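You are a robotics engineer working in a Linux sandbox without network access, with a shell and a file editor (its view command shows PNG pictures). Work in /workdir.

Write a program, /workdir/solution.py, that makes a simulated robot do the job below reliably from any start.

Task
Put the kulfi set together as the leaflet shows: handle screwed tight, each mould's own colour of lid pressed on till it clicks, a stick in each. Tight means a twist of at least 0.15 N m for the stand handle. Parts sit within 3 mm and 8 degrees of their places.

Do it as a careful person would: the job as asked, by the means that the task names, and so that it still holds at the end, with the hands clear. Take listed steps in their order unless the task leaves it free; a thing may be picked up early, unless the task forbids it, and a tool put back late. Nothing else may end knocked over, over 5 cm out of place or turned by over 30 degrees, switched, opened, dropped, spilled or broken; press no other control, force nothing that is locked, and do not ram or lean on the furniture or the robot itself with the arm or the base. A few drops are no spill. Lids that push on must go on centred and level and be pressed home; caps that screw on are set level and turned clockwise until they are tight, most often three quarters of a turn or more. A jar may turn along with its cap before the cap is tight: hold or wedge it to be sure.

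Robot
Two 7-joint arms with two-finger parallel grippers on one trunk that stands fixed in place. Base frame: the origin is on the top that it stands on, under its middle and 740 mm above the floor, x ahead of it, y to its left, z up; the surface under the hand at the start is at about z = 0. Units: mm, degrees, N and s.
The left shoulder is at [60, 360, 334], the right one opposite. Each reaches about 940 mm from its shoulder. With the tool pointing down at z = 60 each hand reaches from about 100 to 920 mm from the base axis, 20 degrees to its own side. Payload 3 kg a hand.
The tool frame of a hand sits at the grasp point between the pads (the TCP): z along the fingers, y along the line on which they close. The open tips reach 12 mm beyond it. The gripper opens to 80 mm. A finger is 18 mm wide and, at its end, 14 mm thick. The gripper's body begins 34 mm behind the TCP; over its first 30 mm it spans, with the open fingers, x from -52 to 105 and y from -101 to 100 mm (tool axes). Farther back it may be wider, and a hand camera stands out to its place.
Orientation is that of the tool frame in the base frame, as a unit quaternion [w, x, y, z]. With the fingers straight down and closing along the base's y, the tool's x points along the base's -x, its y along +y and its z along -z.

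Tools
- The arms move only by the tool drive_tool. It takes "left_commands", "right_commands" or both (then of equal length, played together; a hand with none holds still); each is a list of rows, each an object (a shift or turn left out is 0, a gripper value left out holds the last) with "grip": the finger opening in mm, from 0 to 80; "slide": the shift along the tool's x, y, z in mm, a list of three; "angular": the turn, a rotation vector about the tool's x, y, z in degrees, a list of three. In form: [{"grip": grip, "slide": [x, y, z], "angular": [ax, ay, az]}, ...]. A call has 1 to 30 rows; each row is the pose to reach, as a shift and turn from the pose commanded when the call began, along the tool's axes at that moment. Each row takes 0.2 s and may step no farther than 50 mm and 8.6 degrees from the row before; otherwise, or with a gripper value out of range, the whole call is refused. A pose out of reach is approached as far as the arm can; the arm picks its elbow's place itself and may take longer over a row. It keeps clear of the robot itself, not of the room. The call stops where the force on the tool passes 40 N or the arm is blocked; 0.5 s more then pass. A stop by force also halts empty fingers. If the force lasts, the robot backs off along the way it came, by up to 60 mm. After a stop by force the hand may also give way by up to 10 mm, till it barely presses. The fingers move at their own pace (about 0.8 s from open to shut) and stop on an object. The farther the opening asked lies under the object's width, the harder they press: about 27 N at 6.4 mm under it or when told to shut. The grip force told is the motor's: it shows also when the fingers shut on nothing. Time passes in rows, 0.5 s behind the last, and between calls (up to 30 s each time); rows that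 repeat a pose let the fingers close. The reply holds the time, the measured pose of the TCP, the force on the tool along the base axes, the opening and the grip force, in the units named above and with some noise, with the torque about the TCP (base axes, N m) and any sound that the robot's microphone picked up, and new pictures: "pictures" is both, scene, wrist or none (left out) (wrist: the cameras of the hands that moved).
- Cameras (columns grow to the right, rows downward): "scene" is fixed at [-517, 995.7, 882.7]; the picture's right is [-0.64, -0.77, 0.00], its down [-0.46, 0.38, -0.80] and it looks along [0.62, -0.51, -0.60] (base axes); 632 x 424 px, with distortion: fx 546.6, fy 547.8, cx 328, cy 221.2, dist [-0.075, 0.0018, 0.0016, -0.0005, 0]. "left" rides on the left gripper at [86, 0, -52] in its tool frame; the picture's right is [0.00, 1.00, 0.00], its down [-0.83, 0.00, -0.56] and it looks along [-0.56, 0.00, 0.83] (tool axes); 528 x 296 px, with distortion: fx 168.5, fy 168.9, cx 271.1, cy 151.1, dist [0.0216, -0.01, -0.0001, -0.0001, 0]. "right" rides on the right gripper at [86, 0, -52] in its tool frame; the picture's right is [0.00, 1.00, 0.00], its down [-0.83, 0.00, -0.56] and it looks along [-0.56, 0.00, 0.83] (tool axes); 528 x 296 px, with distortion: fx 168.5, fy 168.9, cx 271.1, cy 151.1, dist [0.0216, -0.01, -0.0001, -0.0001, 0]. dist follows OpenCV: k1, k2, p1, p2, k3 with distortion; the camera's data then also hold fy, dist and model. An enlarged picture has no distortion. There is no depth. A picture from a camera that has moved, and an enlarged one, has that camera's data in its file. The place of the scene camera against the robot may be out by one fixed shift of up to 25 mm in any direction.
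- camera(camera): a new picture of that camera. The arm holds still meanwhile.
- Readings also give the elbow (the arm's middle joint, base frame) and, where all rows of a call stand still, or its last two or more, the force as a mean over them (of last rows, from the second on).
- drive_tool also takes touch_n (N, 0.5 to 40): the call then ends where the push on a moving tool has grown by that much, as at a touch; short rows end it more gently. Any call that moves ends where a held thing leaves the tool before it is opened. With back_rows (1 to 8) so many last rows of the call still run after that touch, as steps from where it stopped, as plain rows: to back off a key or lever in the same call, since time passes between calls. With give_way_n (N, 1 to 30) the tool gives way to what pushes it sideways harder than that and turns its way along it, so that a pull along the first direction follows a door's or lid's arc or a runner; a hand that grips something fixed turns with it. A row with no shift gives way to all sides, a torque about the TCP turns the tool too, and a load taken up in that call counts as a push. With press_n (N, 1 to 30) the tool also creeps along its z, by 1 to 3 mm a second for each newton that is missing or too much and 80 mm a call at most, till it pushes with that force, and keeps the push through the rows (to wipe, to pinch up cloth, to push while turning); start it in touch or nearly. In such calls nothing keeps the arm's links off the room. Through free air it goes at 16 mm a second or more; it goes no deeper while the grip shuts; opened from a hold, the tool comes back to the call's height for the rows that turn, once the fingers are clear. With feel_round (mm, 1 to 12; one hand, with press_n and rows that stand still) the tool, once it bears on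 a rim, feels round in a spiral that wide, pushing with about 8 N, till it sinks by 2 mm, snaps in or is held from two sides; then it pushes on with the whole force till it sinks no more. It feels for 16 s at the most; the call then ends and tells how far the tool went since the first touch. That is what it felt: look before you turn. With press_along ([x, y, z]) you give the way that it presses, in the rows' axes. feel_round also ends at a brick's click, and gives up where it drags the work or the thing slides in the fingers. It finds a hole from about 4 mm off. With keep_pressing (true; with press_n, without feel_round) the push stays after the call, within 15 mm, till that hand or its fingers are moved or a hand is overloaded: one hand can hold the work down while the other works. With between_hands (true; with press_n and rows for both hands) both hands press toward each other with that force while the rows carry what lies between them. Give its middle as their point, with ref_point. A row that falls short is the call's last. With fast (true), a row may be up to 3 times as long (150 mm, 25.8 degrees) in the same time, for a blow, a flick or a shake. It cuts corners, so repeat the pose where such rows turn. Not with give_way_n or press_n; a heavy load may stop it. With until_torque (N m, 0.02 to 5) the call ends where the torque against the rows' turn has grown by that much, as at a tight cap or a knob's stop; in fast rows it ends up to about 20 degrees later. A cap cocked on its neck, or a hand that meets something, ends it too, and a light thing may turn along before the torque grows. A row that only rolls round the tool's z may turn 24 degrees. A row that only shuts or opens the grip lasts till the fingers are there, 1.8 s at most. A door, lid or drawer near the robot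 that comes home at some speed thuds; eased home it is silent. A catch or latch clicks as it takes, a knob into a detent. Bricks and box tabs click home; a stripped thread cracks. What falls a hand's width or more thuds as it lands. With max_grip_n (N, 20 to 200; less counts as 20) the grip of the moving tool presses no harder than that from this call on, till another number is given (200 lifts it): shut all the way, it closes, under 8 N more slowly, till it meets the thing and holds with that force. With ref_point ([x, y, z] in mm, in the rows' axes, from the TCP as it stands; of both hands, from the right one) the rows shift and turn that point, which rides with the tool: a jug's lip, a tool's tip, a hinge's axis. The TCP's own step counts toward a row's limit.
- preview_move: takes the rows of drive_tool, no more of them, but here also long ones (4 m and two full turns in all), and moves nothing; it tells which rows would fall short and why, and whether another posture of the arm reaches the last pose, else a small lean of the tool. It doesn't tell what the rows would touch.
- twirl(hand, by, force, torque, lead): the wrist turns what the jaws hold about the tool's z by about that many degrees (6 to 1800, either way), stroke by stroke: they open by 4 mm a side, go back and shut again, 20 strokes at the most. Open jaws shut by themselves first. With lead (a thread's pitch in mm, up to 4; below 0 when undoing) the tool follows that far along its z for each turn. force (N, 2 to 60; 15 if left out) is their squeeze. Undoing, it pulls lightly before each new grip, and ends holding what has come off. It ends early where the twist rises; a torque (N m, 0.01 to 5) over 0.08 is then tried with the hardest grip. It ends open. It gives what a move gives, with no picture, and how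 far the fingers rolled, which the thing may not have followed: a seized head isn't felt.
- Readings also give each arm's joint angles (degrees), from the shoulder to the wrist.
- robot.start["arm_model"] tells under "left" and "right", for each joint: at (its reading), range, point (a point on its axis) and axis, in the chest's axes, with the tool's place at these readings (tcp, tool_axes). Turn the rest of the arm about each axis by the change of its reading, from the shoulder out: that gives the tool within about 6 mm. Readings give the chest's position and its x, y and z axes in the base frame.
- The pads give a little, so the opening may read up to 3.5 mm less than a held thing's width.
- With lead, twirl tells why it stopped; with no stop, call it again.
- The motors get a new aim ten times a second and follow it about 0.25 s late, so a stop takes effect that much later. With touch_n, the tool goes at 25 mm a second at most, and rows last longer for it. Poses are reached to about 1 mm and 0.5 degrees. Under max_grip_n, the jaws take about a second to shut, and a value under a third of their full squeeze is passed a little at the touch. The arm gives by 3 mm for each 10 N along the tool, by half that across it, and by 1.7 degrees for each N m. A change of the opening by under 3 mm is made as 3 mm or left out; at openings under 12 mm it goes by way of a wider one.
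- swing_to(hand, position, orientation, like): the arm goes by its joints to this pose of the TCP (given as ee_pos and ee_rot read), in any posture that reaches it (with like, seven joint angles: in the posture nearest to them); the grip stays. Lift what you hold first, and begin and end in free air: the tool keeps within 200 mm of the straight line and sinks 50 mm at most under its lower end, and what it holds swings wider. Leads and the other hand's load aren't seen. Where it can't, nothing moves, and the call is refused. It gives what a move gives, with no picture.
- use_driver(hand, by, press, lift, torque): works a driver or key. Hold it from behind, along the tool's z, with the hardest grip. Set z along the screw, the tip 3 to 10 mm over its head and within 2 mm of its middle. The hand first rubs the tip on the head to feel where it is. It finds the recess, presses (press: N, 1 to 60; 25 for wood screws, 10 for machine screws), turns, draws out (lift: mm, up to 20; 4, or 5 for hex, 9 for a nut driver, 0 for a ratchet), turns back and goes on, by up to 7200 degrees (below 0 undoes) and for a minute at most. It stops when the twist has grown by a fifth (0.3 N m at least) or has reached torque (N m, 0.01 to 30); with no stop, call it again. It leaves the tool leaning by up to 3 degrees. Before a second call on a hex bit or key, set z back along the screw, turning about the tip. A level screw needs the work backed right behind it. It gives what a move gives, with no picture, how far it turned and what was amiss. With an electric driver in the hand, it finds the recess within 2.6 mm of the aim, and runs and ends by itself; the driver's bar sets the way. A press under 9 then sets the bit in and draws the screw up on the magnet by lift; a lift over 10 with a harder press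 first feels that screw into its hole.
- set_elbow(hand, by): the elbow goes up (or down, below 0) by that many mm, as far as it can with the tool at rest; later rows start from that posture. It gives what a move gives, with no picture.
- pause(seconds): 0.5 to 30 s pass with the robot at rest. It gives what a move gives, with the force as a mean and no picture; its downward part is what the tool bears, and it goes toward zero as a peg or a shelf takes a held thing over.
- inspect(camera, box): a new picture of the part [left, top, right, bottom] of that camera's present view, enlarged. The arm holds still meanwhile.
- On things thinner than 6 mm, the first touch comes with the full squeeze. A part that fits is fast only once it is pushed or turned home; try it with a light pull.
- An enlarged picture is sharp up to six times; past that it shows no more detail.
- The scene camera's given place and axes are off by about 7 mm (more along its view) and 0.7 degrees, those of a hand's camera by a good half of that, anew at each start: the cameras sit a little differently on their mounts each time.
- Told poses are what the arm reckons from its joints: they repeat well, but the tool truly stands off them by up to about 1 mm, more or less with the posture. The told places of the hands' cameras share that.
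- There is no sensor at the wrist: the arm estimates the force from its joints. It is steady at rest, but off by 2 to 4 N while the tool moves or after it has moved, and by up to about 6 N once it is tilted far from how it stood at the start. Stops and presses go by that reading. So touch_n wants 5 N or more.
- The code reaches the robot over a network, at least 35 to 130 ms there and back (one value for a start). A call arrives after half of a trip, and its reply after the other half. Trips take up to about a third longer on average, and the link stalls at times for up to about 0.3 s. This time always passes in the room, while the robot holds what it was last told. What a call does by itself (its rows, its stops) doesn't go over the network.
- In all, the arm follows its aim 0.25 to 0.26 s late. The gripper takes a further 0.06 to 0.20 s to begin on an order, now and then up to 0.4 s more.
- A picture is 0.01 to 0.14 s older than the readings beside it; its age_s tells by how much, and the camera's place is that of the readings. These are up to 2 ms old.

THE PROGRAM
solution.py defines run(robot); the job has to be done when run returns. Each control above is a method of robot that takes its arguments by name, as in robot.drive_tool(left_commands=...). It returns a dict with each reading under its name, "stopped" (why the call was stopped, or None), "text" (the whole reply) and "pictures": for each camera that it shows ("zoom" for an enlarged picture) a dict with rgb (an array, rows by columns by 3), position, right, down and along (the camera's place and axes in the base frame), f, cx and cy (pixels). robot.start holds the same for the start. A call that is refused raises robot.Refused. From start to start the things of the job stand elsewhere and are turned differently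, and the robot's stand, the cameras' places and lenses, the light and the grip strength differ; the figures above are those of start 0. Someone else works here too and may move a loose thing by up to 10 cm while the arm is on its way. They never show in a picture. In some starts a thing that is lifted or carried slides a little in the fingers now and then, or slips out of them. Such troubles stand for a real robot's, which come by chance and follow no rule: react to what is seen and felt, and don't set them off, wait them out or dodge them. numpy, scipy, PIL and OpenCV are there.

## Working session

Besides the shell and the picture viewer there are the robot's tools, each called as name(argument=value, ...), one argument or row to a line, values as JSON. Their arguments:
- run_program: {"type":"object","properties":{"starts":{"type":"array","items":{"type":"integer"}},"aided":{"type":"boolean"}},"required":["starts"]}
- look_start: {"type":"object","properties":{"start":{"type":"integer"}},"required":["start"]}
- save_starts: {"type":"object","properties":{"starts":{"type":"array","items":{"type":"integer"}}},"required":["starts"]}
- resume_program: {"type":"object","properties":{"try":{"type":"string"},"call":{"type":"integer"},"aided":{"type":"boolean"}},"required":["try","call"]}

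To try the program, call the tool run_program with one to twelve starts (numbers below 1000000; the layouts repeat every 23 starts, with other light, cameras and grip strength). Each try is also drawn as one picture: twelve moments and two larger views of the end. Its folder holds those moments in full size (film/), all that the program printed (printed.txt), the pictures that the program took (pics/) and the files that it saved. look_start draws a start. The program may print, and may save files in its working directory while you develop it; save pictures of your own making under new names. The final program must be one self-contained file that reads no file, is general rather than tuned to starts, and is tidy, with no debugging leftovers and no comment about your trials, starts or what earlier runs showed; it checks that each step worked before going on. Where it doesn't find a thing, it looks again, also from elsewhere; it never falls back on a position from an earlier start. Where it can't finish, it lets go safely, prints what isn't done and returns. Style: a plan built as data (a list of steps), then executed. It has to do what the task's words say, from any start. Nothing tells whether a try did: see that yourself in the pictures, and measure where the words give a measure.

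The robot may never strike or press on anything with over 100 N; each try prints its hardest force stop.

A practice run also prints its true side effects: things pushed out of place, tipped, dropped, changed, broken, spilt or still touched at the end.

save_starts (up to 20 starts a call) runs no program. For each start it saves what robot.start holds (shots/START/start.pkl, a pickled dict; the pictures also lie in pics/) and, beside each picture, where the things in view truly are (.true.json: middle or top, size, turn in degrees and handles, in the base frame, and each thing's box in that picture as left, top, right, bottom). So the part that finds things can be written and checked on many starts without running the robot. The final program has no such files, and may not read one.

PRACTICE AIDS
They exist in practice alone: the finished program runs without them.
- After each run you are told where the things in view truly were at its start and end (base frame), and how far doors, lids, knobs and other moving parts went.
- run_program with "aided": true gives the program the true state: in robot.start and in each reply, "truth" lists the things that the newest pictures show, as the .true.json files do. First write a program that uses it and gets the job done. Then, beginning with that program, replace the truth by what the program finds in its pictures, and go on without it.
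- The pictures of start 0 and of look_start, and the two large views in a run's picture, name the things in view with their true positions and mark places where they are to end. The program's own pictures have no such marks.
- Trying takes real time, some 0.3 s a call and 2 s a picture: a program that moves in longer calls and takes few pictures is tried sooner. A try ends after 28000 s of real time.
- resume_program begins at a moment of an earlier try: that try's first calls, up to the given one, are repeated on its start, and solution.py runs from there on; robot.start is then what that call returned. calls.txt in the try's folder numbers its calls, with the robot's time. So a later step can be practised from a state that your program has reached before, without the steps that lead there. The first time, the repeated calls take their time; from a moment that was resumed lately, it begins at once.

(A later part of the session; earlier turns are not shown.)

```bash
cd /workdir; cat src/b_vision.py | sed -n 1,420p
```

```text
# --------------------------------------------------------------------------------------- vision

LIKELY, SURE = 0.25, 0.25  # the least likeness of a good guess, and the least quality of a good fit
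EMPTY = 0.25  # a hole of a lower shade than this has no stick in it


class View:
    """A picture of the hand's camera, with the hand as it was when the picture was taken."""

    def __init__(self, picture, mount, in_hand, gap, table=None):
        self.picture, self.gap, self.table, self.matches = picture, round(gap), table, {}
        self.told = np.eye(4)
        self.told[:3] = np.transpose([picture[key] for key in ('right', 'down', 'along', 'position')])
        self.camera, self.hand = self.told @ mount, self.told @ inv(in_hand)
        self.size = np.array(picture['rgb'].shape[1::-1])

    def image(self):
        return cv2.GaussianBlur(self.picture['rgb'].astype(np.float32), (0, 0), 0.7)

    def match(self, colour):
        """How well each pixel matches the colour (0 to 1)."""
        if colour not in self.matches:
            self.matches[colour] = colour_map(self.image, self.table, colour)
        return self.matches[colour]

    def free(self):
        """The part of the picture that the hand leaves free."""
        u, v = np.meshgrid(*(np.arange(4, side, 8) for side in self.size))
        free = self.in_sight(self.eye + 240 * self.rays(u.ravel(), v.ravel())).reshape(u.shape)
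        return cv2.resize(cv2.erode(free.astype(np.float32), None), self.size.tolist())

    @property
    def eye(self):
        return self.camera[:3, 3]

    def rays(self, u, v):
        lens = self.picture
        return unit(np.stack([u - lens['cx'], v - lens['cy'], lens['f'] + 0 * u], -1)) @ self.camera[:3, :3].T

    def project(self, points):
        x, y, z = np.moveaxis(moved(inv(self.camera), points), -1, 0)
        x, y, lens = x / np.maximum(z, 1), y / np.maximum(z, 1), self.picture
        if 'dist' in lens:
            r2 = np.minimum(x * x + y * y, 4)
            stretch = 1 + r2 * (lens['dist'][0] + r2 * lens['dist'][1])
            x, y = x * stretch, y * stretch
        pixels = np.stack([lens['f'] * x + lens['cx'], lens.get('fy', lens['f']) * y + lens['cy']], -1)
        return np.where(z[..., None] > 1, pixels, -10)

    def shows(self, points):
        pixels = self.project(points)
        return ((pixels > 3) & (pixels < self.size - 4)).all(-1)

    def sample(self, points, image, border=cv2.BORDER_CONSTANT):
        """The image's values at a 2-D array of points."""
        return cv2.remap(image, self.project(points).astype(np.float32), None, cv2.INTER_LINEAR, borderMode=border)

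    def tinted(self, points, colour):
        """The picture's colours at the points, and a weight that is 1 where they match the given one."""
        image = np.dstack([self.image, self.match(colour)])
        values = self.sample(points, image, cv2.BORDER_REPLICATE)
        return values[..., :3], 0.3 + 0.7 * values[..., 3]

    def in_sight(self, points, owners=(), others=()):
        """Which points are not hidden by the hand, by the things that they lie on, or by others."""
        span = norm(self.eye - points, axis=1, keepdims=True)
        steps = np.minimum(np.r_[1:6, 7:span.max():3], span - 20)
        rays = points[:, None] + steps[..., None] * unit(self.eye - points)[:, None]
        clear = distance_to(fingers(self.gap) + PALM[:1], moved(inv(self.hand), rays)) > 1.5
        clear &= distance_to(owners, rays) > -0.3
        for other in others:
            if other.distance(rays[::4, ::4]).min() < 20:
                clear &= other.distance(rays) > 1.2
        return clear.all(1)

    def shade(self, stick):
        """The brightness at the mouth of a stick's hole against that round it; not a number if it is hidden."""
        mouth = moved(stick.T, 33 * UP)
        if not (self.shows(mouth) and self.in_sight(mouth[None]).all()):
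            return np.nan
        circles = mouth + np.multiply.outer((1.5, 10), direction(np.arange(0, 360, 30)))
        inner, outer = np.median(self.sample(circles, self.image).mean(-1), 1)
        return inner / (outer + 1)

    def outline(self, thing, others):
        """The visible edge points of a thing, and for each the direction across its edge."""
        points, tangents = thing.edges(self.eye)
        keep = self.shows(points) & self.in_sight(points, [thing], others)
        return points[keep], unit(np.cross(tangents, self.eye - points))[keep]

    def contrast(self, points, normals, colour):
        """How much of an edge of that colour the picture has at each point (0 to 1)."""
        (left, left_weight), (right, right_weight) = (self.tinted(points + s * normals, colour) for s in (-0.9, 0.9))
        difference = norm(left - right, axis=-1)
        return difference / (difference + 15) * np.maximum(left_weight, right_weight)

    def snap(self, points, normals, colour, reach):
        """How far along each normal the picture has its edge, and how sure that is (0 to 1)."""
        step = 0.1
        offsets = np.arange(-reach - 1, reach + 1.01, step)
        colours, weights = self.tinted(points[:, None] + offsets[:, None] * normals[:, None], colour)
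        slope = norm(gaussian_filter1d(colours, 0.25 / step, axis=1, order=1), axis=2) / step
        peak = slope[:, 10:-10].argmax(1) + 10
        before, top, after = (slope[np.arange(len(peak)), peak + k] for k in (-1, 0, 1))
        fraction = np.clip((before - after) / np.minimum(before - 2 * top + after, -1e-6) / 2, -1, 1)
        faint = 6 if colour == 'black' else 12
        sure = top ** 2 / (top ** 2 + faint ** 2) * (top >= np.maximum(before, after)) * weights.max(1)
        return offsets[peak] + step * fraction, sure


def fit(views, thing, others, frame, search, spread):
    """The pose near the thing's at which its edges lie on the pictures', led by the share of edges that do.

    `search` and `spread` each hold three shifts along and three turns about the axes of `frame`:
    how far to search, and how far the thing is likely to be off.
    """
    def outlines(by):
        trial = Thing(thing.kind, frame @ pose(by[:3], by[3:]) @ inv(frame) @ thing.T)
        found = [(view, *view.outline(trial, others)) for view in views]
        return trial.T, [outline for outline in found if len(outline[1]) >= 12]

    def in_frame(found):
        _, points, normals = zip(*found)
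        return moved(inv(frame), np.concatenate(points)), np.concatenate(normals) @ frame[:3, :3]

    _, seen = outlines(np.zeros(6))
    if not seen:
        return 0.0, thing.T
    levers = [1, 1, 1] + [np.radians(norm(np.cross(e, in_frame(seen)[0]), axis=1).max()) for e in np.eye(3)]
    ranges = [np.linspace(-s, s, 2 * int(np.ceil(s * lever / 1.5)) + 1) for s, lever in zip(search, levers)]
    trials = np.array(list(itertools.product(*ranges)))
    scores = []
    for batch in np.array_split(trials, len(trials) // 800 + 1):
        shifts, score = frame @ pose(batch[:, :3], batch[:, 3:]) @ inv(frame), 0
        for view, points, normals in seen:
            few = slice(None, None, len(points) // 150 + 1)
            score += view.contrast(moved(shifts, points[few]), normals[few], thing.colour).mean(1) / len(seen)
        scores.append(score)
    doubt = 0.004 * norm(trials / spread, axis=1)
    by = trials[(np.concatenate(scores) - doubt).argmax()]

    for reach in (1.2, 0.8, 0.6):
        _, seen = outlines(by)
        if not seen:
            return 0.0, thing.T
        offsets, sure = np.hstack([view.snap(points, normals, thing.colour, reach) for view, points, normals in seen])
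        points, normals = in_frame(seen)
        slopes = np.c_[normals, np.radians(np.cross(points - by[:3], normals))]
        stiffness, change = 1 / np.square(spread), np.zeros(6)
        for _ in range(6):
            misfit = offsets - slopes @ change
            weights = sure / (1 + (misfit / (reach / 3)) ** 2) * 600 / len(points)
            change = np.linalg.solve(slopes.T * weights @ slopes + np.diag(stiffness),
                                     slopes.T * weights @ offsets - stiffness * by)
        by = by + change
    quality = (sure * (abs(offsets - slopes @ change) < 0.35)).mean()
    return quality, frame @ pose(by[:3], by[3:]) @ inv(frame) @ thing.T


def solve_mount(sightings):
    """The camera's offset from its told pose, and the misfit left, from (view, pose) pairs of one standing holder."""
    seen = []
    for view, T in sightings:
        points, normals = view.outline(Thing('holder', T), [])
        offsets, sure = view.snap(points, normals, 'white', 0.6)
        rays = points + offsets[:, None] * normals - view.eye
        planes = unit(np.cross(rays, np.cross(normals, rays))) @ view.camera[:3, :3]
        seen.append((view.told, moved(inv(T), points), planes * sure[:, None]))

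    def misfit(x):
        mount, T = pose(x[:3], x[3:6]), sightings[0][1] @ pose(x[6:9], x[9:])
        gaps = [(moved(inv(told @ mount) @ T, points) * planes).sum(1) for told, points, planes in seen]
        return np.concatenate(gaps + [0.05 * x[:3], 0.3 * x[3:6], np.full(10, 0.15 * T[2, 3])])

    result = least_squares(misfit, np.zeros(12), loss='soft_l1', f_scale=0.2)
    return pose(result.x[:3], result.x[3:6]), np.quantile(abs(result.fun), 0.9)


def colour_map(image, table, colour):
    """How well each pixel matches a colour (0 to 1), judged against the table's colour."""
    red, green, blue = np.moveaxis(np.log((image + 8) / (table + 8)), -1, 0)
    u, v, light = red - green, blue - green, (red + green + blue) / 3
    yellow, plain = ramp(0.25 * light - v, 0.27, 0.38) * ramp(u, -0.4, -0.25), ramp(abs(u + v), 0.22, 0.12)
    return {
        'pink': ramp(u + v, 0.12, 0.24),
        'green': ramp(u, -0.3, -0.5) * ramp(u + v, -0.3, -0.5),
        'yellow': yellow,
        'white': ramp(v - u, 0.16, 0.28) * ramp(light, -0.1, 0.2) * plain,
        'black': ramp(light, 0.15, -0.1) * ramp(v - u - 0.4 * light, 0.26, 0.38) * plain,
        'wood': ramp(0.4 * light - v, 0.1, 0.2) * ramp(u, -0.2, -0.12) * (1 - yellow),
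        'table': ramp(abs(u), 0.16, 0.1) * ramp(abs(v - 0.2 * light), 0.14, 0.08),
    }[colour].astype(np.float32)


class Overview:
    """Wide pictures merged into level layers of colour, in which the things are looked for."""
    CELL = 3.0
    X, Y = np.meshgrid(np.arange(-300, 900, CELL), np.arange(-450, 1000, CELL), indexing='ij')

    def __init__(self, views):
        self.views = views
        floor = self.points(0)[150:290:4, 120:390:4]
        self.table = np.median(np.concatenate([view.sample(floor, view.image)[view.shows(floor)] for view in views]), 0)
        for view in views:
            view.table = self.table
        self.layers = {}

    def points(self, z):
        return np.stack([self.X, self.Y, z + 0 * self.X], -1)

    def layer(self, z, colour):
        if (z, colour) not in self.layers:
            total = sum(view.sample(self.points(z), np.dstack([view.match(colour) * view.free, view.free]))
                        for view in self.views)
            self.layers[z, colour] = total[..., 0] / (total[..., 1] + 0.3)
        return self.layers[z, colour]

    def match(self, thing, heights):
        """For each cell, how well the thing would fit there: its colour inside it, and none around it."""
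        cells = int(norm(thing.shape.bounds, axis=1).max() / self.CELL) + 6
        x, y = self.CELL * np.mgrid[-cells:cells + 1, -cells:cells + 1]
        score = 0
        for z in heights:
            inside = thing.distance(np.stack([x, y, z + 0 * x], -1)) < 0
            gap = self.CELL * cv2.distanceTransform((~inside).astype(np.uint8), cv2.DIST_L2, 5)
            around = (gap > 3.5) & (gap < 13)
            kernel = (inside / inside.sum() - around / around.sum()).astype(np.float32)
            score = score + cv2.filter2D(self.layer(z, thing.colour), -1, kernel)
        return score / len(heights)

    def likeness(self, thing):
        """How well the thing's silhouette is filled with its colour, and its surround is not (0 to 1)."""
        total = seen = 0
        for view in self.views:
            skin = thing.skin
            u, v = view.project(skin[view.shows(skin)]).round().astype(int).T
            inside = np.zeros(view.free.shape, np.uint8)
            inside[v, u] = 1
            inside = cv2.morphologyEx(inside, cv2.MORPH_CLOSE, None)
            around = cv2.dilate(inside, None, iterations=4) > cv2.dilate(inside, None)
            if len(u) > 0.7 * len(skin) and view.free[v, u].mean() > 0.7:
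                colour = view.match(thing.colour) * view.free
                total += colour[inside > 0].mean() * (1 - colour[around].mean()) ** 2
                seen += 1
        return total / (seen + 0.2)

    def guesses(self, kind, colour, stances, heights, taken):
        """The few places, clear of what is `taken`, where such a thing fits best; each with its likeness."""
        scores = np.array([self.match(Thing(kind, T, colour), heights) for T in stances])
        best = scores.max(0) * (self.bare(150) > 0.25)
        found = []
        for _ in range(40):
            i, j = np.unravel_index(best.argmax(), best.shape)
            if len(found) == 8 or best[i, j] < 0.12:
                break
            thing = Thing(kind, pose((self.X[i, j], self.Y[i, j], 0)) @ stances[scores[:, i, j].argmax()], colour)
            if not overlaps(thing, taken):
                found.append((self.likeness(thing), thing))
            best[np.hypot(self.X - self.X[i, j], self.Y - self.Y[i, j]) < 25] = 0
        return found

    def bare(self, radius):
        """For each cell, the share of bare table within `radius` of it."""
        kernel = disc(radius / self.CELL).astype(np.float32)
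        return cv2.filter2D(self.layer(2, 'table'), -1, kernel / kernel.sum())

    def inset(self):
        """For each cell, how far it lies inside the part of the table that is surely clear of its edge."""
        hull = cv2.convexHull(np.argwhere(self.bare(90) > 0.8)[:, ::-1].astype(np.int32))
        inside = cv2.fillConvexPoly(np.zeros(self.X.shape, np.uint8), hull, 1)
        return self.CELL * cv2.distanceTransform(inside, cv2.DIST_L2, 5)

    def on_table(self, points):
        cells = ((points[:, :2] - (self.X[0, 0], self.Y[0, 0])) / self.CELL).astype(int)
        return self.bare(150)[tuple(np.clip(cells, 0, np.array(self.X.shape) - 1).T)] > 0.25


class Hunt:
    """Looks for a part in any pose: the one in which its colour fills its outline in all views, and no more."""

    def __init__(self, kind, colour, views, others):
        self.kind, self.colour, self.others = kind, colour, others
        self.random, shape = np.random.default_rng(0), SHAPES[kind]
        self.centre, skin = pose(shape.bounds.mean(0)), shape.skin[:60]
        probes = np.concatenate([skin + depth * shape.outward(skin) for depth in (-1.5, 3)])
        self.probes = moved(inv(self.centre), probes)
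        self.evidence = [self.weigh(view) for view in views]

    def weigh(self, view):
        """For each pixel: how far off the known things are, the match of colour, the way to unexplained colour."""
        depth, explained = np.full(view.size[::-1], 2000, np.float32), np.zeros(view.size[::-1], np.float32)
        for thing in self.others:
            skin = thing.skin[view.shows(thing.skin)]
            u, v = view.project(skin).round().astype(int).T
            np.minimum.at(depth, (v, u), norm(skin - view.eye, axis=1).astype(np.float32))
            if thing.colour in (self.colour, None):
                explained[v, u] = 1
        scale = view.picture['f'] / view.eye[2]
        depth = cv2.erode(depth, None, iterations=int(np.ceil(1.3 * scale))) * (view.free > 0.5)
        explained = cv2.dilate(explained, None, iterations=int(np.ceil(3 * scale))) + (view.free < 0.5)
        match = view.match(self.colour) * np.where(explained, 0.7, 1)
        way = cv2.distanceTransform((match < 0.75).astype(np.uint8), cv2.DIST_L2, 3).clip(0, 999) / scale
        return view, np.dstack([depth, match, way]).astype(np.float32)

    def scores(self, frames, blur):
        if len(frames) > 1000:
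            return np.concatenate([self.scores(half, blur) for half in np.array_split(frames, 2)])
        points, total = moved(frames, self.probes), 0
        for view, maps in self.evidence:
            depth, match, way = np.moveaxis(view.sample(points, maps), -1, 0)
            match = np.maximum(match, np.exp(-way / blur))
            inside, around = np.split(np.where(norm(points - view.eye, axis=-1) > depth + 4, 0.6, match), 2, axis=1)
            total += 2 * inside.mean(1) - around.mean(1)
        return total / len(self.evidence) + 0.03 * np.minimum(points[:, :60, 2].min(1), 0)

    def seeds(self, count, allowed):
        """Frames turned any way, on the rays through unexplained colour; half of them near the table."""
        places = []
        for view, maps in self.evidence:
            v, u = np.nonzero(maps[..., 1] > 0.75)
            if len(u):
                rays = view.rays(*self.random.choice(np.c_[u, v], 4 * count).T)
                heights = self.random.uniform(0, self.random.choice((22, 150), len(rays)))
                points = view.eye + rays * ((heights - view.eye[2]) / np.minimum(rays[:, 2], -0.1))[:, None]
                places += list(points[allowed(points)][:count // len(self.evidence)])
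        places = np.reshape(places, (-1, 3))
        return pose(places, Rotation.random(len(places), self.random).as_rotvec(degrees=True))

    def has_room(self, thing):
        """Whether the thing could be there. Only the block is solid; the other things may hold part of it."""
        blocks = [other for other in self.others if other.kind == 'block']
        return distance_to(self.others, thing.middle) > -2 and np.min(distance_to(blocks, thing.skin)) > -5

    def guesses(self, allowed):
        """The few poses that fit best, as things, from places for which `allowed` holds."""
        frames = self.seeds(5000, allowed)
        if not len(frames):
            return []
        scores, lever = self.scores(frames, 10), np.radians(norm(self.probes, axis=1).max())
        for k, step in enumerate(np.geomspace(14, 0.6, 20)):
            frames = frames[np.argsort(-scores)[:max(24, 120 - 12 * k)]]
            noise = step * self.random.normal(size=(24, 6)) * self.random.random((24, 1))
            noise[0] = 0
            trials = frames[:, None] @ pose(noise[:, :3], noise[:, 3:] / lever)
            scores = self.scores(trials.reshape(-1, 4, 4), 0.7 * step).reshape(len(frames), -1)
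            frames, scores = trials[np.arange(len(frames)), scores.argmax(1)], scores.max(1)
        found = []
        for k in np.argsort(-scores):
            thing = Thing(self.kind, frames[k] @ inv(self.centre), self.colour)
            alike = any(thing.resembles(other) and abs(thing.T[:3, 2] @ other.T[:3, 2]) > 0.94 for other in found)
            if scores[k] > max(0.72, scores.max() - 0.2) and not alike and self.has_room(thing):
                found.append(thing)
        return found[:4]


def boss_shown(views, lid, others):
    """The share of a lid's boss that the pictures show; a middling one if the boss would be hidden in them."""
    found = [0.42] * 10
    for view in views:
        points, normals = view.outline(lid, others)
        on_boss = moved(inv(lid.T), points)[:, 2] > 15
        if on_boss.any():
            offsets, sure = view.snap(points[on_boss], normals[on_boss], lid.colour, 0.8)
            found += list(sure * (abs(offsets) < 0.5))
    return np.mean(found)


def identify(guess, views, others):
    """The part as it truly lies, from enlarged pictures of where it is guessed to be; None if they don't show it."""
    if not views:
        return None
    kind, colour, shape = guess.kind, guess.colour, guess.shape
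    turn, twist, centre = 300 / max(shape.bounds.max(), 40), 4 * (kind == 'holder'), pose(shape.height / 2 * UP)

    def refit(T):
        quality, T = fit(views, Thing(kind, T, colour), others, T @ centre, (1.5, 1.5, 3, turn, turn, twist),
                         (3, 3, 3, turn, turn, twist + 0.01))
        return quality, Thing(kind, T, colour)

    hunted = Hunt(kind, colour, views, others).guesses(lambda points: norm(points - guess.middle, axis=1) < 80)
    trials = [guess.T] + [thing.T @ end for thing in hunted for end in shape.stances[:1 if kind == 'stick' else 3:2]]
    best, thing = max(map(refit, trials), key=lambda result: result[0])
    if kind == 'lid':  # its rim fits either way round
        ends = [refit(thing.T @ end)[1] for end in (pose(), pose(13 * UP, (0, 180, 0)))]
        thing = max(ends, key=lambda lid: boss_shown(views, lid, others))
    rest_on_table(thing)
    return thing if best >= (0.46 if kind == 'stick' else SURE) else None  # any straight edge fits half a stick
```

```bash
cd /workdir; wc -l src/*.py; cat src/d_job.py | sed -n 1,420p
```

```text
   321 src/a_geometry.py
  1854 src/all.py
   392 src/b_vision.py
   310 src/c_arm.py
   831 src/d_job.py
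  3708 total
# -------------------------------------------------------------------------------------- the job

class Grip:
    """A pose of the hand on a part. The fingertips must reach `depth` below the grasp point."""

    def __init__(self, T, width, depth, fits=False):
        self.T, self.width, self.depth, self.fits = T, width, depth, fits


def grips(height, width, tilts, fits=(), depth=8.5, yaw=0):
    """Grips across a part's axis, with the hand tilted against the part; `fits` are the tilts that can fit it."""
    return [Grip(hand_pose(height * UP, yaw, 0, tilt), width, depth, tilt in fits) for tilt in tilts]


FROM_ABOVE, FROM_BELOW = range(-99, 100, 9), [*range(-171, -116, 9), *range(117, 181, 9)]
FROM_ASIDE, ACROSS = [*range(-126, -53, 9), *range(54, 127, 9)], (-108, -90, -72, 72, 90, 108)
GRIPS = {
    'base': grips(44, 21, FROM_ABOVE),
    'holder': grips(20, 28, FROM_ABOVE, range(-36, 55), yaw=30),
    'handle': grips(82, 30, FROM_ABOVE, [0]) + grips(6, 27, FROM_BELOW) + grips(42, 12.2, ACROSS),
    'mould': grips(80, 37.5, range(-27, 28, 9), range(-27, 28)) + grips(84, 37.5, FROM_ABOVE, range(-36, 37))
    + grips(8, 28, FROM_BELOW) + grips(50, 34, ACROSS) + grips(20, 30, ACROSS),
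    'lid': grips(25, 13.6, [0], [0], 11) + grips(17, 43.8, FROM_ABOVE) + grips(-2, 43.8, FROM_BELOW)
    + [Grip(pose((20, 0, 6.5), (0, -90, 0)) @ spin(side), 13, 9) for side in (-90, 90)],
    'stick': grips(104, 6, range(-126, 127, 9), range(-54, 64), 1.8) + grips(70, 6, FROM_ASIDE, range(-54, 64), 1.8)
    + grips(119, 6, ACROSS, depth=1.8),
}
Part = namedtuple('Part', 'force hover entry rests slack drop sag', defaults=[0, 0, (-3, 2.5), 0, 4, 12])
PARTS = {  # the grip's force; how far over its place a part is measured, first meets anything, may come to rest,
    # and may be let go; how far over the table it may be let go; how far it may slide down in the fingers
    'base': Part(40),
    'holder': Part(40, 55, 30),
    'handle': Part(40, 50, 6),
    'mould': Part(20, 85, 42),
    'lid': Part(30, 45, 11, (-2, 5), drop=8, sag=8),
    'stick': Part(20, 125, 90, (-8, 38), slack=45, drop=16, sag=30),
}
SEARCHES = {  # the poses in which a thing may stand, and the heights at which it is looked for
    'base': ([pose()], [2]),
    'holder': (spin(np.arange(0, 60, 5)), [2]),
    'block': (spin(np.arange(0, 180, 3)), [37]),
    'handle': ([pose()], [8, 38, 80]),
    'mould': ([pose()], [8, 38, 80]),
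    'lid': ([pose()], [8]),
}
PATTERN = ('pink', 'green', 'yellow') * 2  # anticlockwise, from the seat on the leaflet's right
KIT = Counter([('base', 'white'), ('holder', 'white'), ('block', 'wood'), ('handle', 'black')]
              + [(kind, colour) for kind in ('mould', 'lid') for colour in PATTERN] + [('stick', 'wood')] * 6)
HOLDER_ON_BASE, HANDLE_ON_STUD, HANDLE_HOME, MOULD_ON_BASE, LID_ON_MOULD, STICK_IN_LID = 44, 70, 66, 6, 75, -71
STATIONS = [(70, 340, 320, 0, 0, 35), (30, 400, 320, 0, 0, 15), (5, 340, 320, 0, 0, 38),
            (-40, 400, 320, 0, 0, 15), (-62, 340, 320, 0, 0, 35), (-62, 340, 320, -70, 0, 20)]
MORE_STATIONS = [(-45, 500, 340, -30, 0, 20), (-25, 290, 300, 0, 0, 45), (0, 460, 360, 0, 0, 15),
                 (40, 290, 300, 0, 0, 45), (50, 480, 320, 0, 0, 15), (85, 330, 300, 0, 0, 35)]
# How a load may have moved in the fingers: the picture's margin, then the search and the spread of its fit.
SLID = 12, (3, 1, 5, 0, 0, 0), (1.2, 0.4, 2, 0.6, 0.5, 0.01)
SHIFTED = 12, (3, 1, 5, 0, 5, 0), (1.2, 0.4, 2, 0.6, 1.5, 0.01)
TWISTED = 12, (3, 1, 5, 0, 5, 3), (1.2, 0.4, 2, 0.4, 1.5, 3)
SWUNG = 60, (9, 0, 18, 0, 28, 0), (5, 0.4, 9, 2, 12, 0.01)
ROLLED = 25, (3, 1.5, 3, 12, 9, 0), (2, 1, 2, 5, 5, 0.01)
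SKEWS = (-65, -45, -25, 25, 45, 65)
NUDGES = [0 * AHEAD, AHEAD, -AHEAD, 0 * AHEAD, LEFT, -LEFT]
HOVER, PRESS = 60, 7
CLEAR_OF_ARM, EASY_REACH = (200, 220), (365, 385)  # the least and the wanted distance from the shoulder's axis
DETOUR = 20  # the cost of putting a part down and taking it anew


def posture(station):
    """Joint angles near those of the arm at ease at a station."""
    return [-station[0], -15, 0, 135, 0, 60 + station[5], station[3]]


def roomy(points, least):
    """Whether the points are at least so far from the shoulder's axis, and about as clear of the robot's pole."""
    return (norm((points - SHOULDER)[..., :2], axis=-1) > least) & (distance_to(FIXTURES, points) > least - 110)


def equal_turns(kind, step):
    """Turns that leave a part looking as it did."""
    turns = spin(np.arange(0, 360, 60 if kind == 'holder' else step))
    return np.r_[turns, turns @ SHAPES[kind].stances[2]] if kind == 'stick' else turns


def resting_poses(kind):
    """A part's stances, first the one from which it is taken to be fitted."""
    return SHAPES[kind].stances[1::-1] if kind == 'stick' else SHAPES[kind].stances


@functools.lru_cache(None)
def detours(kind, grip):
    """How often a part so held has to be put down and taken anew before it can be fitted."""
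    if grip.fits:
        return 0
    for count, stance in enumerate(resting_poses(kind), 1):
        poses = stance @ equal_turns(kind, 30) @ grip.T
        lowest = moved(poses, hand_skin(round(grip.width + 7)))[..., 2].min(1)
        if (handy(poses) & (lowest + PARTS[kind].drop > 1.5)).any():
            return count
    return 4


class Job:
    def __init__(self, robot):
        self.robot, self.arm = robot, Arm(robot, 'left')
        self.leaflet = self.block = self.overview = None
        self.stand = {}  # the base and what is fitted on it, by kind or by (kind, seat)
        self.loose = []
        self.leads = []  # where the part last handled came from and was to go
        self.last_way, self.failed_ways = None, []
        self.calibrated, self.turned = False, 0

    # ---- moving

    def things(self, but=()):
        known = FIXTURES + [self.leaflet, self.block, *self.stand.values(), *self.loose]
        return [thing for thing in known if thing and thing not in but]

    def sticks_in_block(self):
        return [thing for thing in self.loose if thing.kind == 'stick' and not thing.stray]

    def movables(self, but):
        return [thing for thing in self.loose if thing not in [but, *self.sticks_in_block()]]

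    def go(self, ways, hover=0):
        """Go over the first of the ways that the arm can both get over and come down to, and return it."""
        arm, room = self.arm, Room(self.things())
        load = (moved(arm.hold, arm.load.shape.skin[:500]), PARTS[arm.load.kind].sag) if arm.load else ()
        for way in itertools.islice(varied(ways, self.failed_ways), 30):
            for path in room.routes(arm.aim, raised(way.T, max(hover, way.rise)), arm.gap, *load):
                if path and arm.can_follow(path + [raised(way.T, way.rise)]):
                    self.last_way = way
                    arm.follow(path)
                    arm.settle()
                    return way
        raise NoWay('there is no way there')

    def open_to(self, gap):
        if abs(self.arm.gap - gap) > 3 and self.arm.grip(gap):
            raise Trouble('the fingers met something')

    def look_over(self, target, distance, yaws=(0, -30, 30, -60, 60, -90), tilts=(0, 15, 30, 45)):
        """Put the camera at a distance from the target, facing it."""
        room, turns, ways = Room(self.things()), spin(bearing(target - SHOULDER) + np.array(yaws)), []
        for tilt in tilts:
            T = hand_pose((0, 0, 0), 0, 0, tilt)
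            T = pose(-moved(T @ self.arm.in_hand, np.array([0, -0.1, 1]) * distance)) @ T
            ways += room.ways(pose(target), turns, T, 80, 90, 0, target + 25 * UP)
        self.go(ranked(ways))
        self.open_to(80)

    # ---- taking stock

    def look_round(self, stations):
        """Wide pictures from the stations. A twisted posture is undone there; an arm that is stuck swings free."""
        arm, views = self.arm, []
        for station in sorted(stations, reverse=polar(arm.aim)[0] > 0):
            with contextlib.suppress(NoWay):
                self.go([Way(0, from_polar(station))])
                self.open_to(80)
                if abs(arm.joints[2]) > 45:
                    arm.swing(arm.aim, posture(station))
                views.append(arm.look())
        if not views:
            self.swing_free()
            raise Trouble('the arm could not look round')
        return views

    def swing_free(self):
        """Rise, with the hand at any slant that allows it, then go by the joints to the nearest station."""
        arm = self.arm
        azimuth, radius, _, yaw, _, _ = polar(arm.aim)
        slants = itertools.product((340, 260), (max(radius, 400), 520), (yaw, 0), (0, -25, -45))
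        with contextlib.suppress(NoWay):
            self.go(Way(0, from_polar((azimuth, r, z, turn, 0, tilt))) for z, r, turn, tilt in slants)
        nearest = min(STATIONS, key=lambda station: norm((from_polar(station) - arm.aim)[:3, 3]))
        arm.swing(from_polar(nearest), posture(nearest))

    def survey(self):
        """Look round from above and take stock; look again from elsewhere if anything is missing."""
        views, decoys = [], []
        for stations in (STATIONS, MORE_STATIONS):
            views += self.look_round(stations)
            self.overview = Overview(views)
            self.arm.table = self.overview.table
            if self.calibrated:
                self.check_stock()
                self.search(decoys)
            else:
                self.take_stock()
            if not self.missing():
                return

    def missing(self):
        return KIT - Counter((thing.kind, thing.colour) for thing in self.things())

    def standing_guesses(self):
        """Where in the overview the missing things may stand, the likeliest first."""
        guesses = [guess for kind, colour in self.missing() if kind in SEARCHES
                   for guess in self.overview.guesses(kind, colour, *SEARCHES[kind], self.things())]
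        return [thing for likeness, thing in sorted(guesses, key=lambda guess: -guess[0]) if likeness >= LIKELY]

    def take_stock(self):
        """Find the things in the overview, as they were laid out."""
        self.block, self.stand, self.loose = None, {}, []
        feet = self.overview.guesses('leaflet foot', 'white', spin(np.arange(-90, 91, 3)), [2], FIXTURES)
        self.leaflet = Thing('leaflet', feet[0][1].T) if feet else None
        for thing in self.standing_guesses():
            if not self.missing()[thing.kind, thing.colour] or overlaps(thing, self.things()):
                continue
            if thing.kind == 'base':
                self.stand['base'] = thing
            elif thing.kind == 'block':
                self.block = thing
                self.loose += [Thing('stick', thing.T @ hole, 'wood') for hole in BLOCK_HOLES]
            else:
                self.loose.append(thing)

    def track(self, lead, group, height):
        """Follow things that stand together, if the overview has their lead at another place."""
        stances = pose(lead.place[2] * UP) @ spin(lead.heading + np.arange(-25, 26, 5))
        heights = [lead.place[2] + height]
        guesses = self.overview.guesses(lead.kind, lead.colour, stances, heights, FIXTURES + [self.leaflet])
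        for likeness, guess in guesses[:1]:
            if norm(guess.place - lead.place) > 8 and likeness > self.overview.likeness(lead) + 0.15:
                shift = guess.T @ inv(lead.T)
                for thing in group:
                    thing.T = shift @ thing.T

    def check_stock(self):
        """Follow the stand and the block if they were moved; forget the parts that no longer stand where they did."""
        self.track(self.stand.get('holder', self.stand['base']), self.stand.values(), 2)
        sticks = self.sticks_in_block()
        self.track(self.block, [self.block, *sticks], 37)
        self.loose = [thing for thing in self.loose
                      if thing in sticks or not thing.stands or self.overview.likeness(thing) >= LIKELY]

    def search(self, decoys):
        """Examine the places where the missing parts may be, till they are found. `decoys` are known to be false."""
        def within_reach(points):
            radius = norm((points - SHOULDER)[:, :2], axis=1)
            return (radius < 800) & (self.leaflet.distance(points) > 0) & self.overview.on_table(points)

        def guesses():
            for kind, colour in self.missing():
                for _ in range(self.missing()[kind, colour]):
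                    yield from Hunt(kind, colour, self.overview.views, self.things()).guesses(within_reach)
            yield from self.leads
            yield from self.standing_guesses()

        if self.missing()['stick', 'wood']:
            self.look_in_block()
        for guess in guesses():
            if self.missing()[guess.kind, guess.colour] and not any(map(guess.resembles, decoys + self.things())):
                found = identify(guess, self.views_of(guess), self.things())
                if found and not any(map(found.resembles, self.things())):
                    found.stray = True
                    self.loose.append(found)
                else:
                    decoys.append(guess)

    def views_of(self, thing):
        """Enlarged pictures of a thing's place from several sides."""
        views = []
        for yaws in ((70, 50, 30), (0, -20, 20), (-70, -50, -90), (-150, -125)):
            with contextlib.suppress(Trouble):
                self.look_over(thing.middle, 210, yaws)
                views.append(self.arm.look_at([thing], 25))
        return views

    def look_in_block(self):
        """Take stock of sticks that have slid back into their holes."""
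        views = list(filter(self.measure_block, self.views_of(self.block)))
        for stick in (Thing('stick', T, 'wood') for T in self.block.T @ BLOCK_HOLES):
            shades = np.array([view.shade(stick) for view in views])
            if (shades > EMPTY).any() and not (shades < EMPTY).any() and not any(map(stick.resembles, self.loose)):
                self.loose.append(stick)

    # ---- measuring

    def measure(self, view, thing, search, spread, frame=None):
        """Fit a thing to a picture; it stays where it was if the picture doesn't show it."""
        others = [other for other in self.things() + [self.arm.load] if other and other is not thing]
        quality, T = fit([view], thing, others, pose(thing.middle) if frame is None else frame, search, spread)
        if quality >= SURE:
            thing.T = T
        return quality >= SURE

    def measure_resting(self, view, thing, reach, turn):
        return self.measure(view, thing, (reach, reach, 0, 0, 0, turn), (reach, reach, 0.4, 0.02, 0.02, turn + 0.01))

    def measure_group(self, view, lead, group, reach, turn):
        """Measure a resting thing, and move the rest of its group along with it."""
        before, seen = lead.T, self.measure_resting(view, lead, reach, turn)
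        for thing in group:
            if thing is not lead:
                thing.T = lead.T @ inv(before) @ thing.T
        return seen

    def measure_block(self, view):
        return self.measure_group(view, self.block, self.sticks_in_block(), 12, 4)

    def measure_stand(self, view, reach, turn):
        if not self.measure_group(view, self.stand.get('holder', self.stand['base']), self.stand.values(), reach, turn):
            raise Trouble('the stand is not where it was')

    def glance_at_stand(self):
        self.measure_stand(self.arm.look_at([self.stand.get('holder', self.stand['base'])]), 6, 4)

    def look_over_stand(self):
        """Measure the base and the holder on it from above."""
        base, holder = self.stand['base'], self.stand.get('holder')
        self.look_over((holder or base).place, 190)
        self.measure_stand(self.arm.look_at([base, holder or base]), 12, 8 if holder else 30)

    def check_load(self):
        arm = self.arm
        if not arm.holds(arm.width):
            lost, arm.load = arm.load, None
            raise Trouble(f'the {lost} is not in the fingers')

    def measure_load(self):
        """Find how the load sits in the fingers now, as far as the camera shows it; it may have slid or swung."""
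        arm, thing = self.arm, self.arm.load
        frame = arm.pose @ spin(np.degrees(np.arctan2(arm.hold[0, 2], arm.hold[2, 2])), LEFT)

        def refit(*searches):
            trial = Thing(thing.kind, thing.T, thing.colour)
            for margin, search, spread in searches:
                self.check_load()
                quality, trial.T = fit([arm.look_at([trial], margin)], trial, self.things(), frame, search, spread)
            return quality, trial.T

        if thing.kind == 'stick':  # it is seen end on, and sliding along itself does not move its tip off the hole
            return self.check_load()
        end_on = thing.kind == 'mould' and abs(unit(thing.middle - moved(arm.pose, EYE)) @ thing.T[:3, 2]) > 0.92
        best = refit(TWISTED if thing.kind == 'holder' else SLID if end_on else SHIFTED)
        if best[0] < (0.4 if end_on else 0.55):
            other = refit(SWUNG, ROLLED, SHIFTED)
            best = other if other[0] > max(best[0] + 0.1, 0.4) else best
        if best[0] > 0.6 * SURE:
            thing.T, arm.hold = best[1], inv(arm.pose) @ best[1]

    # ---- handling

    def grasps(self, thing, but=(), skews=(0,)):
        """The ways to take hold of a thing, the cheapest first. Fingers that shut on it askew turn it their way."""
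        others, turns, ways = self.things(but=[thing, *but]), equal_turns(thing.kind, 12), []
        room = Room(others)
        if thing.kind != 'holder':
            turns = spin(bearing(thing.T[2])) @ turns
        for skew, (rank, grip) in itertools.product(skews, enumerate(GRIPS[thing.kind])):
            poses = thing.T @ turns @ grip.T
            pivots = inv(thing.T) @ pose(poses[:, :3, 3])
            gap = (grip.width + 18 * abs(direction(skew)[1])) / direction(skew)[0] + 12
            slack = abs(poses[:, 2, :3]) @ (9, 0, 11.5) - grip.depth
            for way in room.ways(thing.T, pivots @ spin(skew) @ inv(pivots) @ turns, grip.T, gap, slack, HOVER,
                                 thing.middle) if gap < 80 else ():
                if not skew or distance_to(others, moved(thing.T @ way.turn, thing.shape.skin[:80])).min() > 0:
                    ways.append(way._replace(cost=way.cost + rank / 15 + abs(skew) / 9, grip=grip, thing=thing))
        return ranked(ways)

    @staticmethod
    def placings(room, kind, hold, width, target, slack=None):
        """The ways to bring a part, so held, to the target, the cheapest first."""
        part = PARTS[kind]
        return room.ways(target, equal_turns(kind, 6), inv(hold), width + 7, part.slack if slack is None else slack,
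                         part.hover, target[:3, 3] + (part.entry + 5) * UP)

    def take_hold(self, ways, measure):
        """Go over a thing, measure it, feel the way down and shut the fingers on it. Returns the way taken."""
        arm, way = self.arm, self.go(ways, HOVER)
        thing, width = way.thing, way.grip.width
        self.open_to(way.gap)
        measure(thing)
        goal = raised(thing.T @ way.turn @ way.grip.T, way.rise)
        height = arm.descend(goal, min(50, thing.skin[:, 2].max() + 15 - goal[2, 3]), -1.5)
        if height > 3:
            raise Trouble(f'the fingers met something over the {thing}')
        arm.follow([raised(goal, height + 1.2)] * 2)
        if arm.grip(0, max_grip_n=PARTS[thing.kind].force) or not arm.holds(width):
            raise Trouble(f'the fingers missed the {thing}')
        return way

    def let_go(self, gap, rise=HOVER):
        self.arm.load = None
        self.arm.grip(gap)
        self.arm.move(raised(self.arm.aim, rise))

    def pick(self, ways):
        """Take up a loose part. It is forgotten as soon as the hand is over it, to be found anew if this fails."""
        arm = self.arm

        def measure(thing):
            if thing in self.sticks_in_block():
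                view = arm.look_at([self.block])
                seen = self.measure_block(view) and not view.shade(thing) < EMPTY
            else:
                view = arm.look_at([thing], 20)
                seen = self.measure_resting(view, thing, 12, 0 if thing.stands and thing.kind != 'holder' else 6)
                self.leads = self.leads[:1] + [Thing(thing.kind, thing.T, thing.colour)]
            self.loose.remove(thing)
            if not seen:
                raise Trouble(f'the {thing} is not where it was')

        way = self.take_hold(ways, measure)
        arm.load, arm.width, arm.hold = way.thing, way.grip.width, inv(arm.pose) @ way.thing.T @ way.turn
        arm.hold[1, 3] = inv(way.grip.T)[1, 3]
        arm.move(raised(arm.aim, 55 if way.thing.kind == 'stick' else 20), 12)
        self.check_load()
        return way

    def free_spots(self, near, size, avoid):
        """Places on the bare table, in easy reach and well clear of things."""
        points = self.overview.points(2)[::3, ::3]
        radius = norm((points - SHOULDER)[..., :2], axis=-1)
        room = np.minimum(distance_to(self.things(), points), self.leaflet.distance(points) - 40)
        for place in avoid:
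            room = np.minimum(room, norm((points - place)[..., :2], axis=-1) - 86)
        room = np.minimum(room, self.overview.inset[::3, ::3] - 30) - size
        cost = 0.05 * norm(points - near, axis=-1) + np.maximum(0, 70 - room) + abs(radius - 440) / 15
        cost[(radius < 325) | (radius > 600) | (room < 8) | (points[..., 0] < 100)] = np.inf
```

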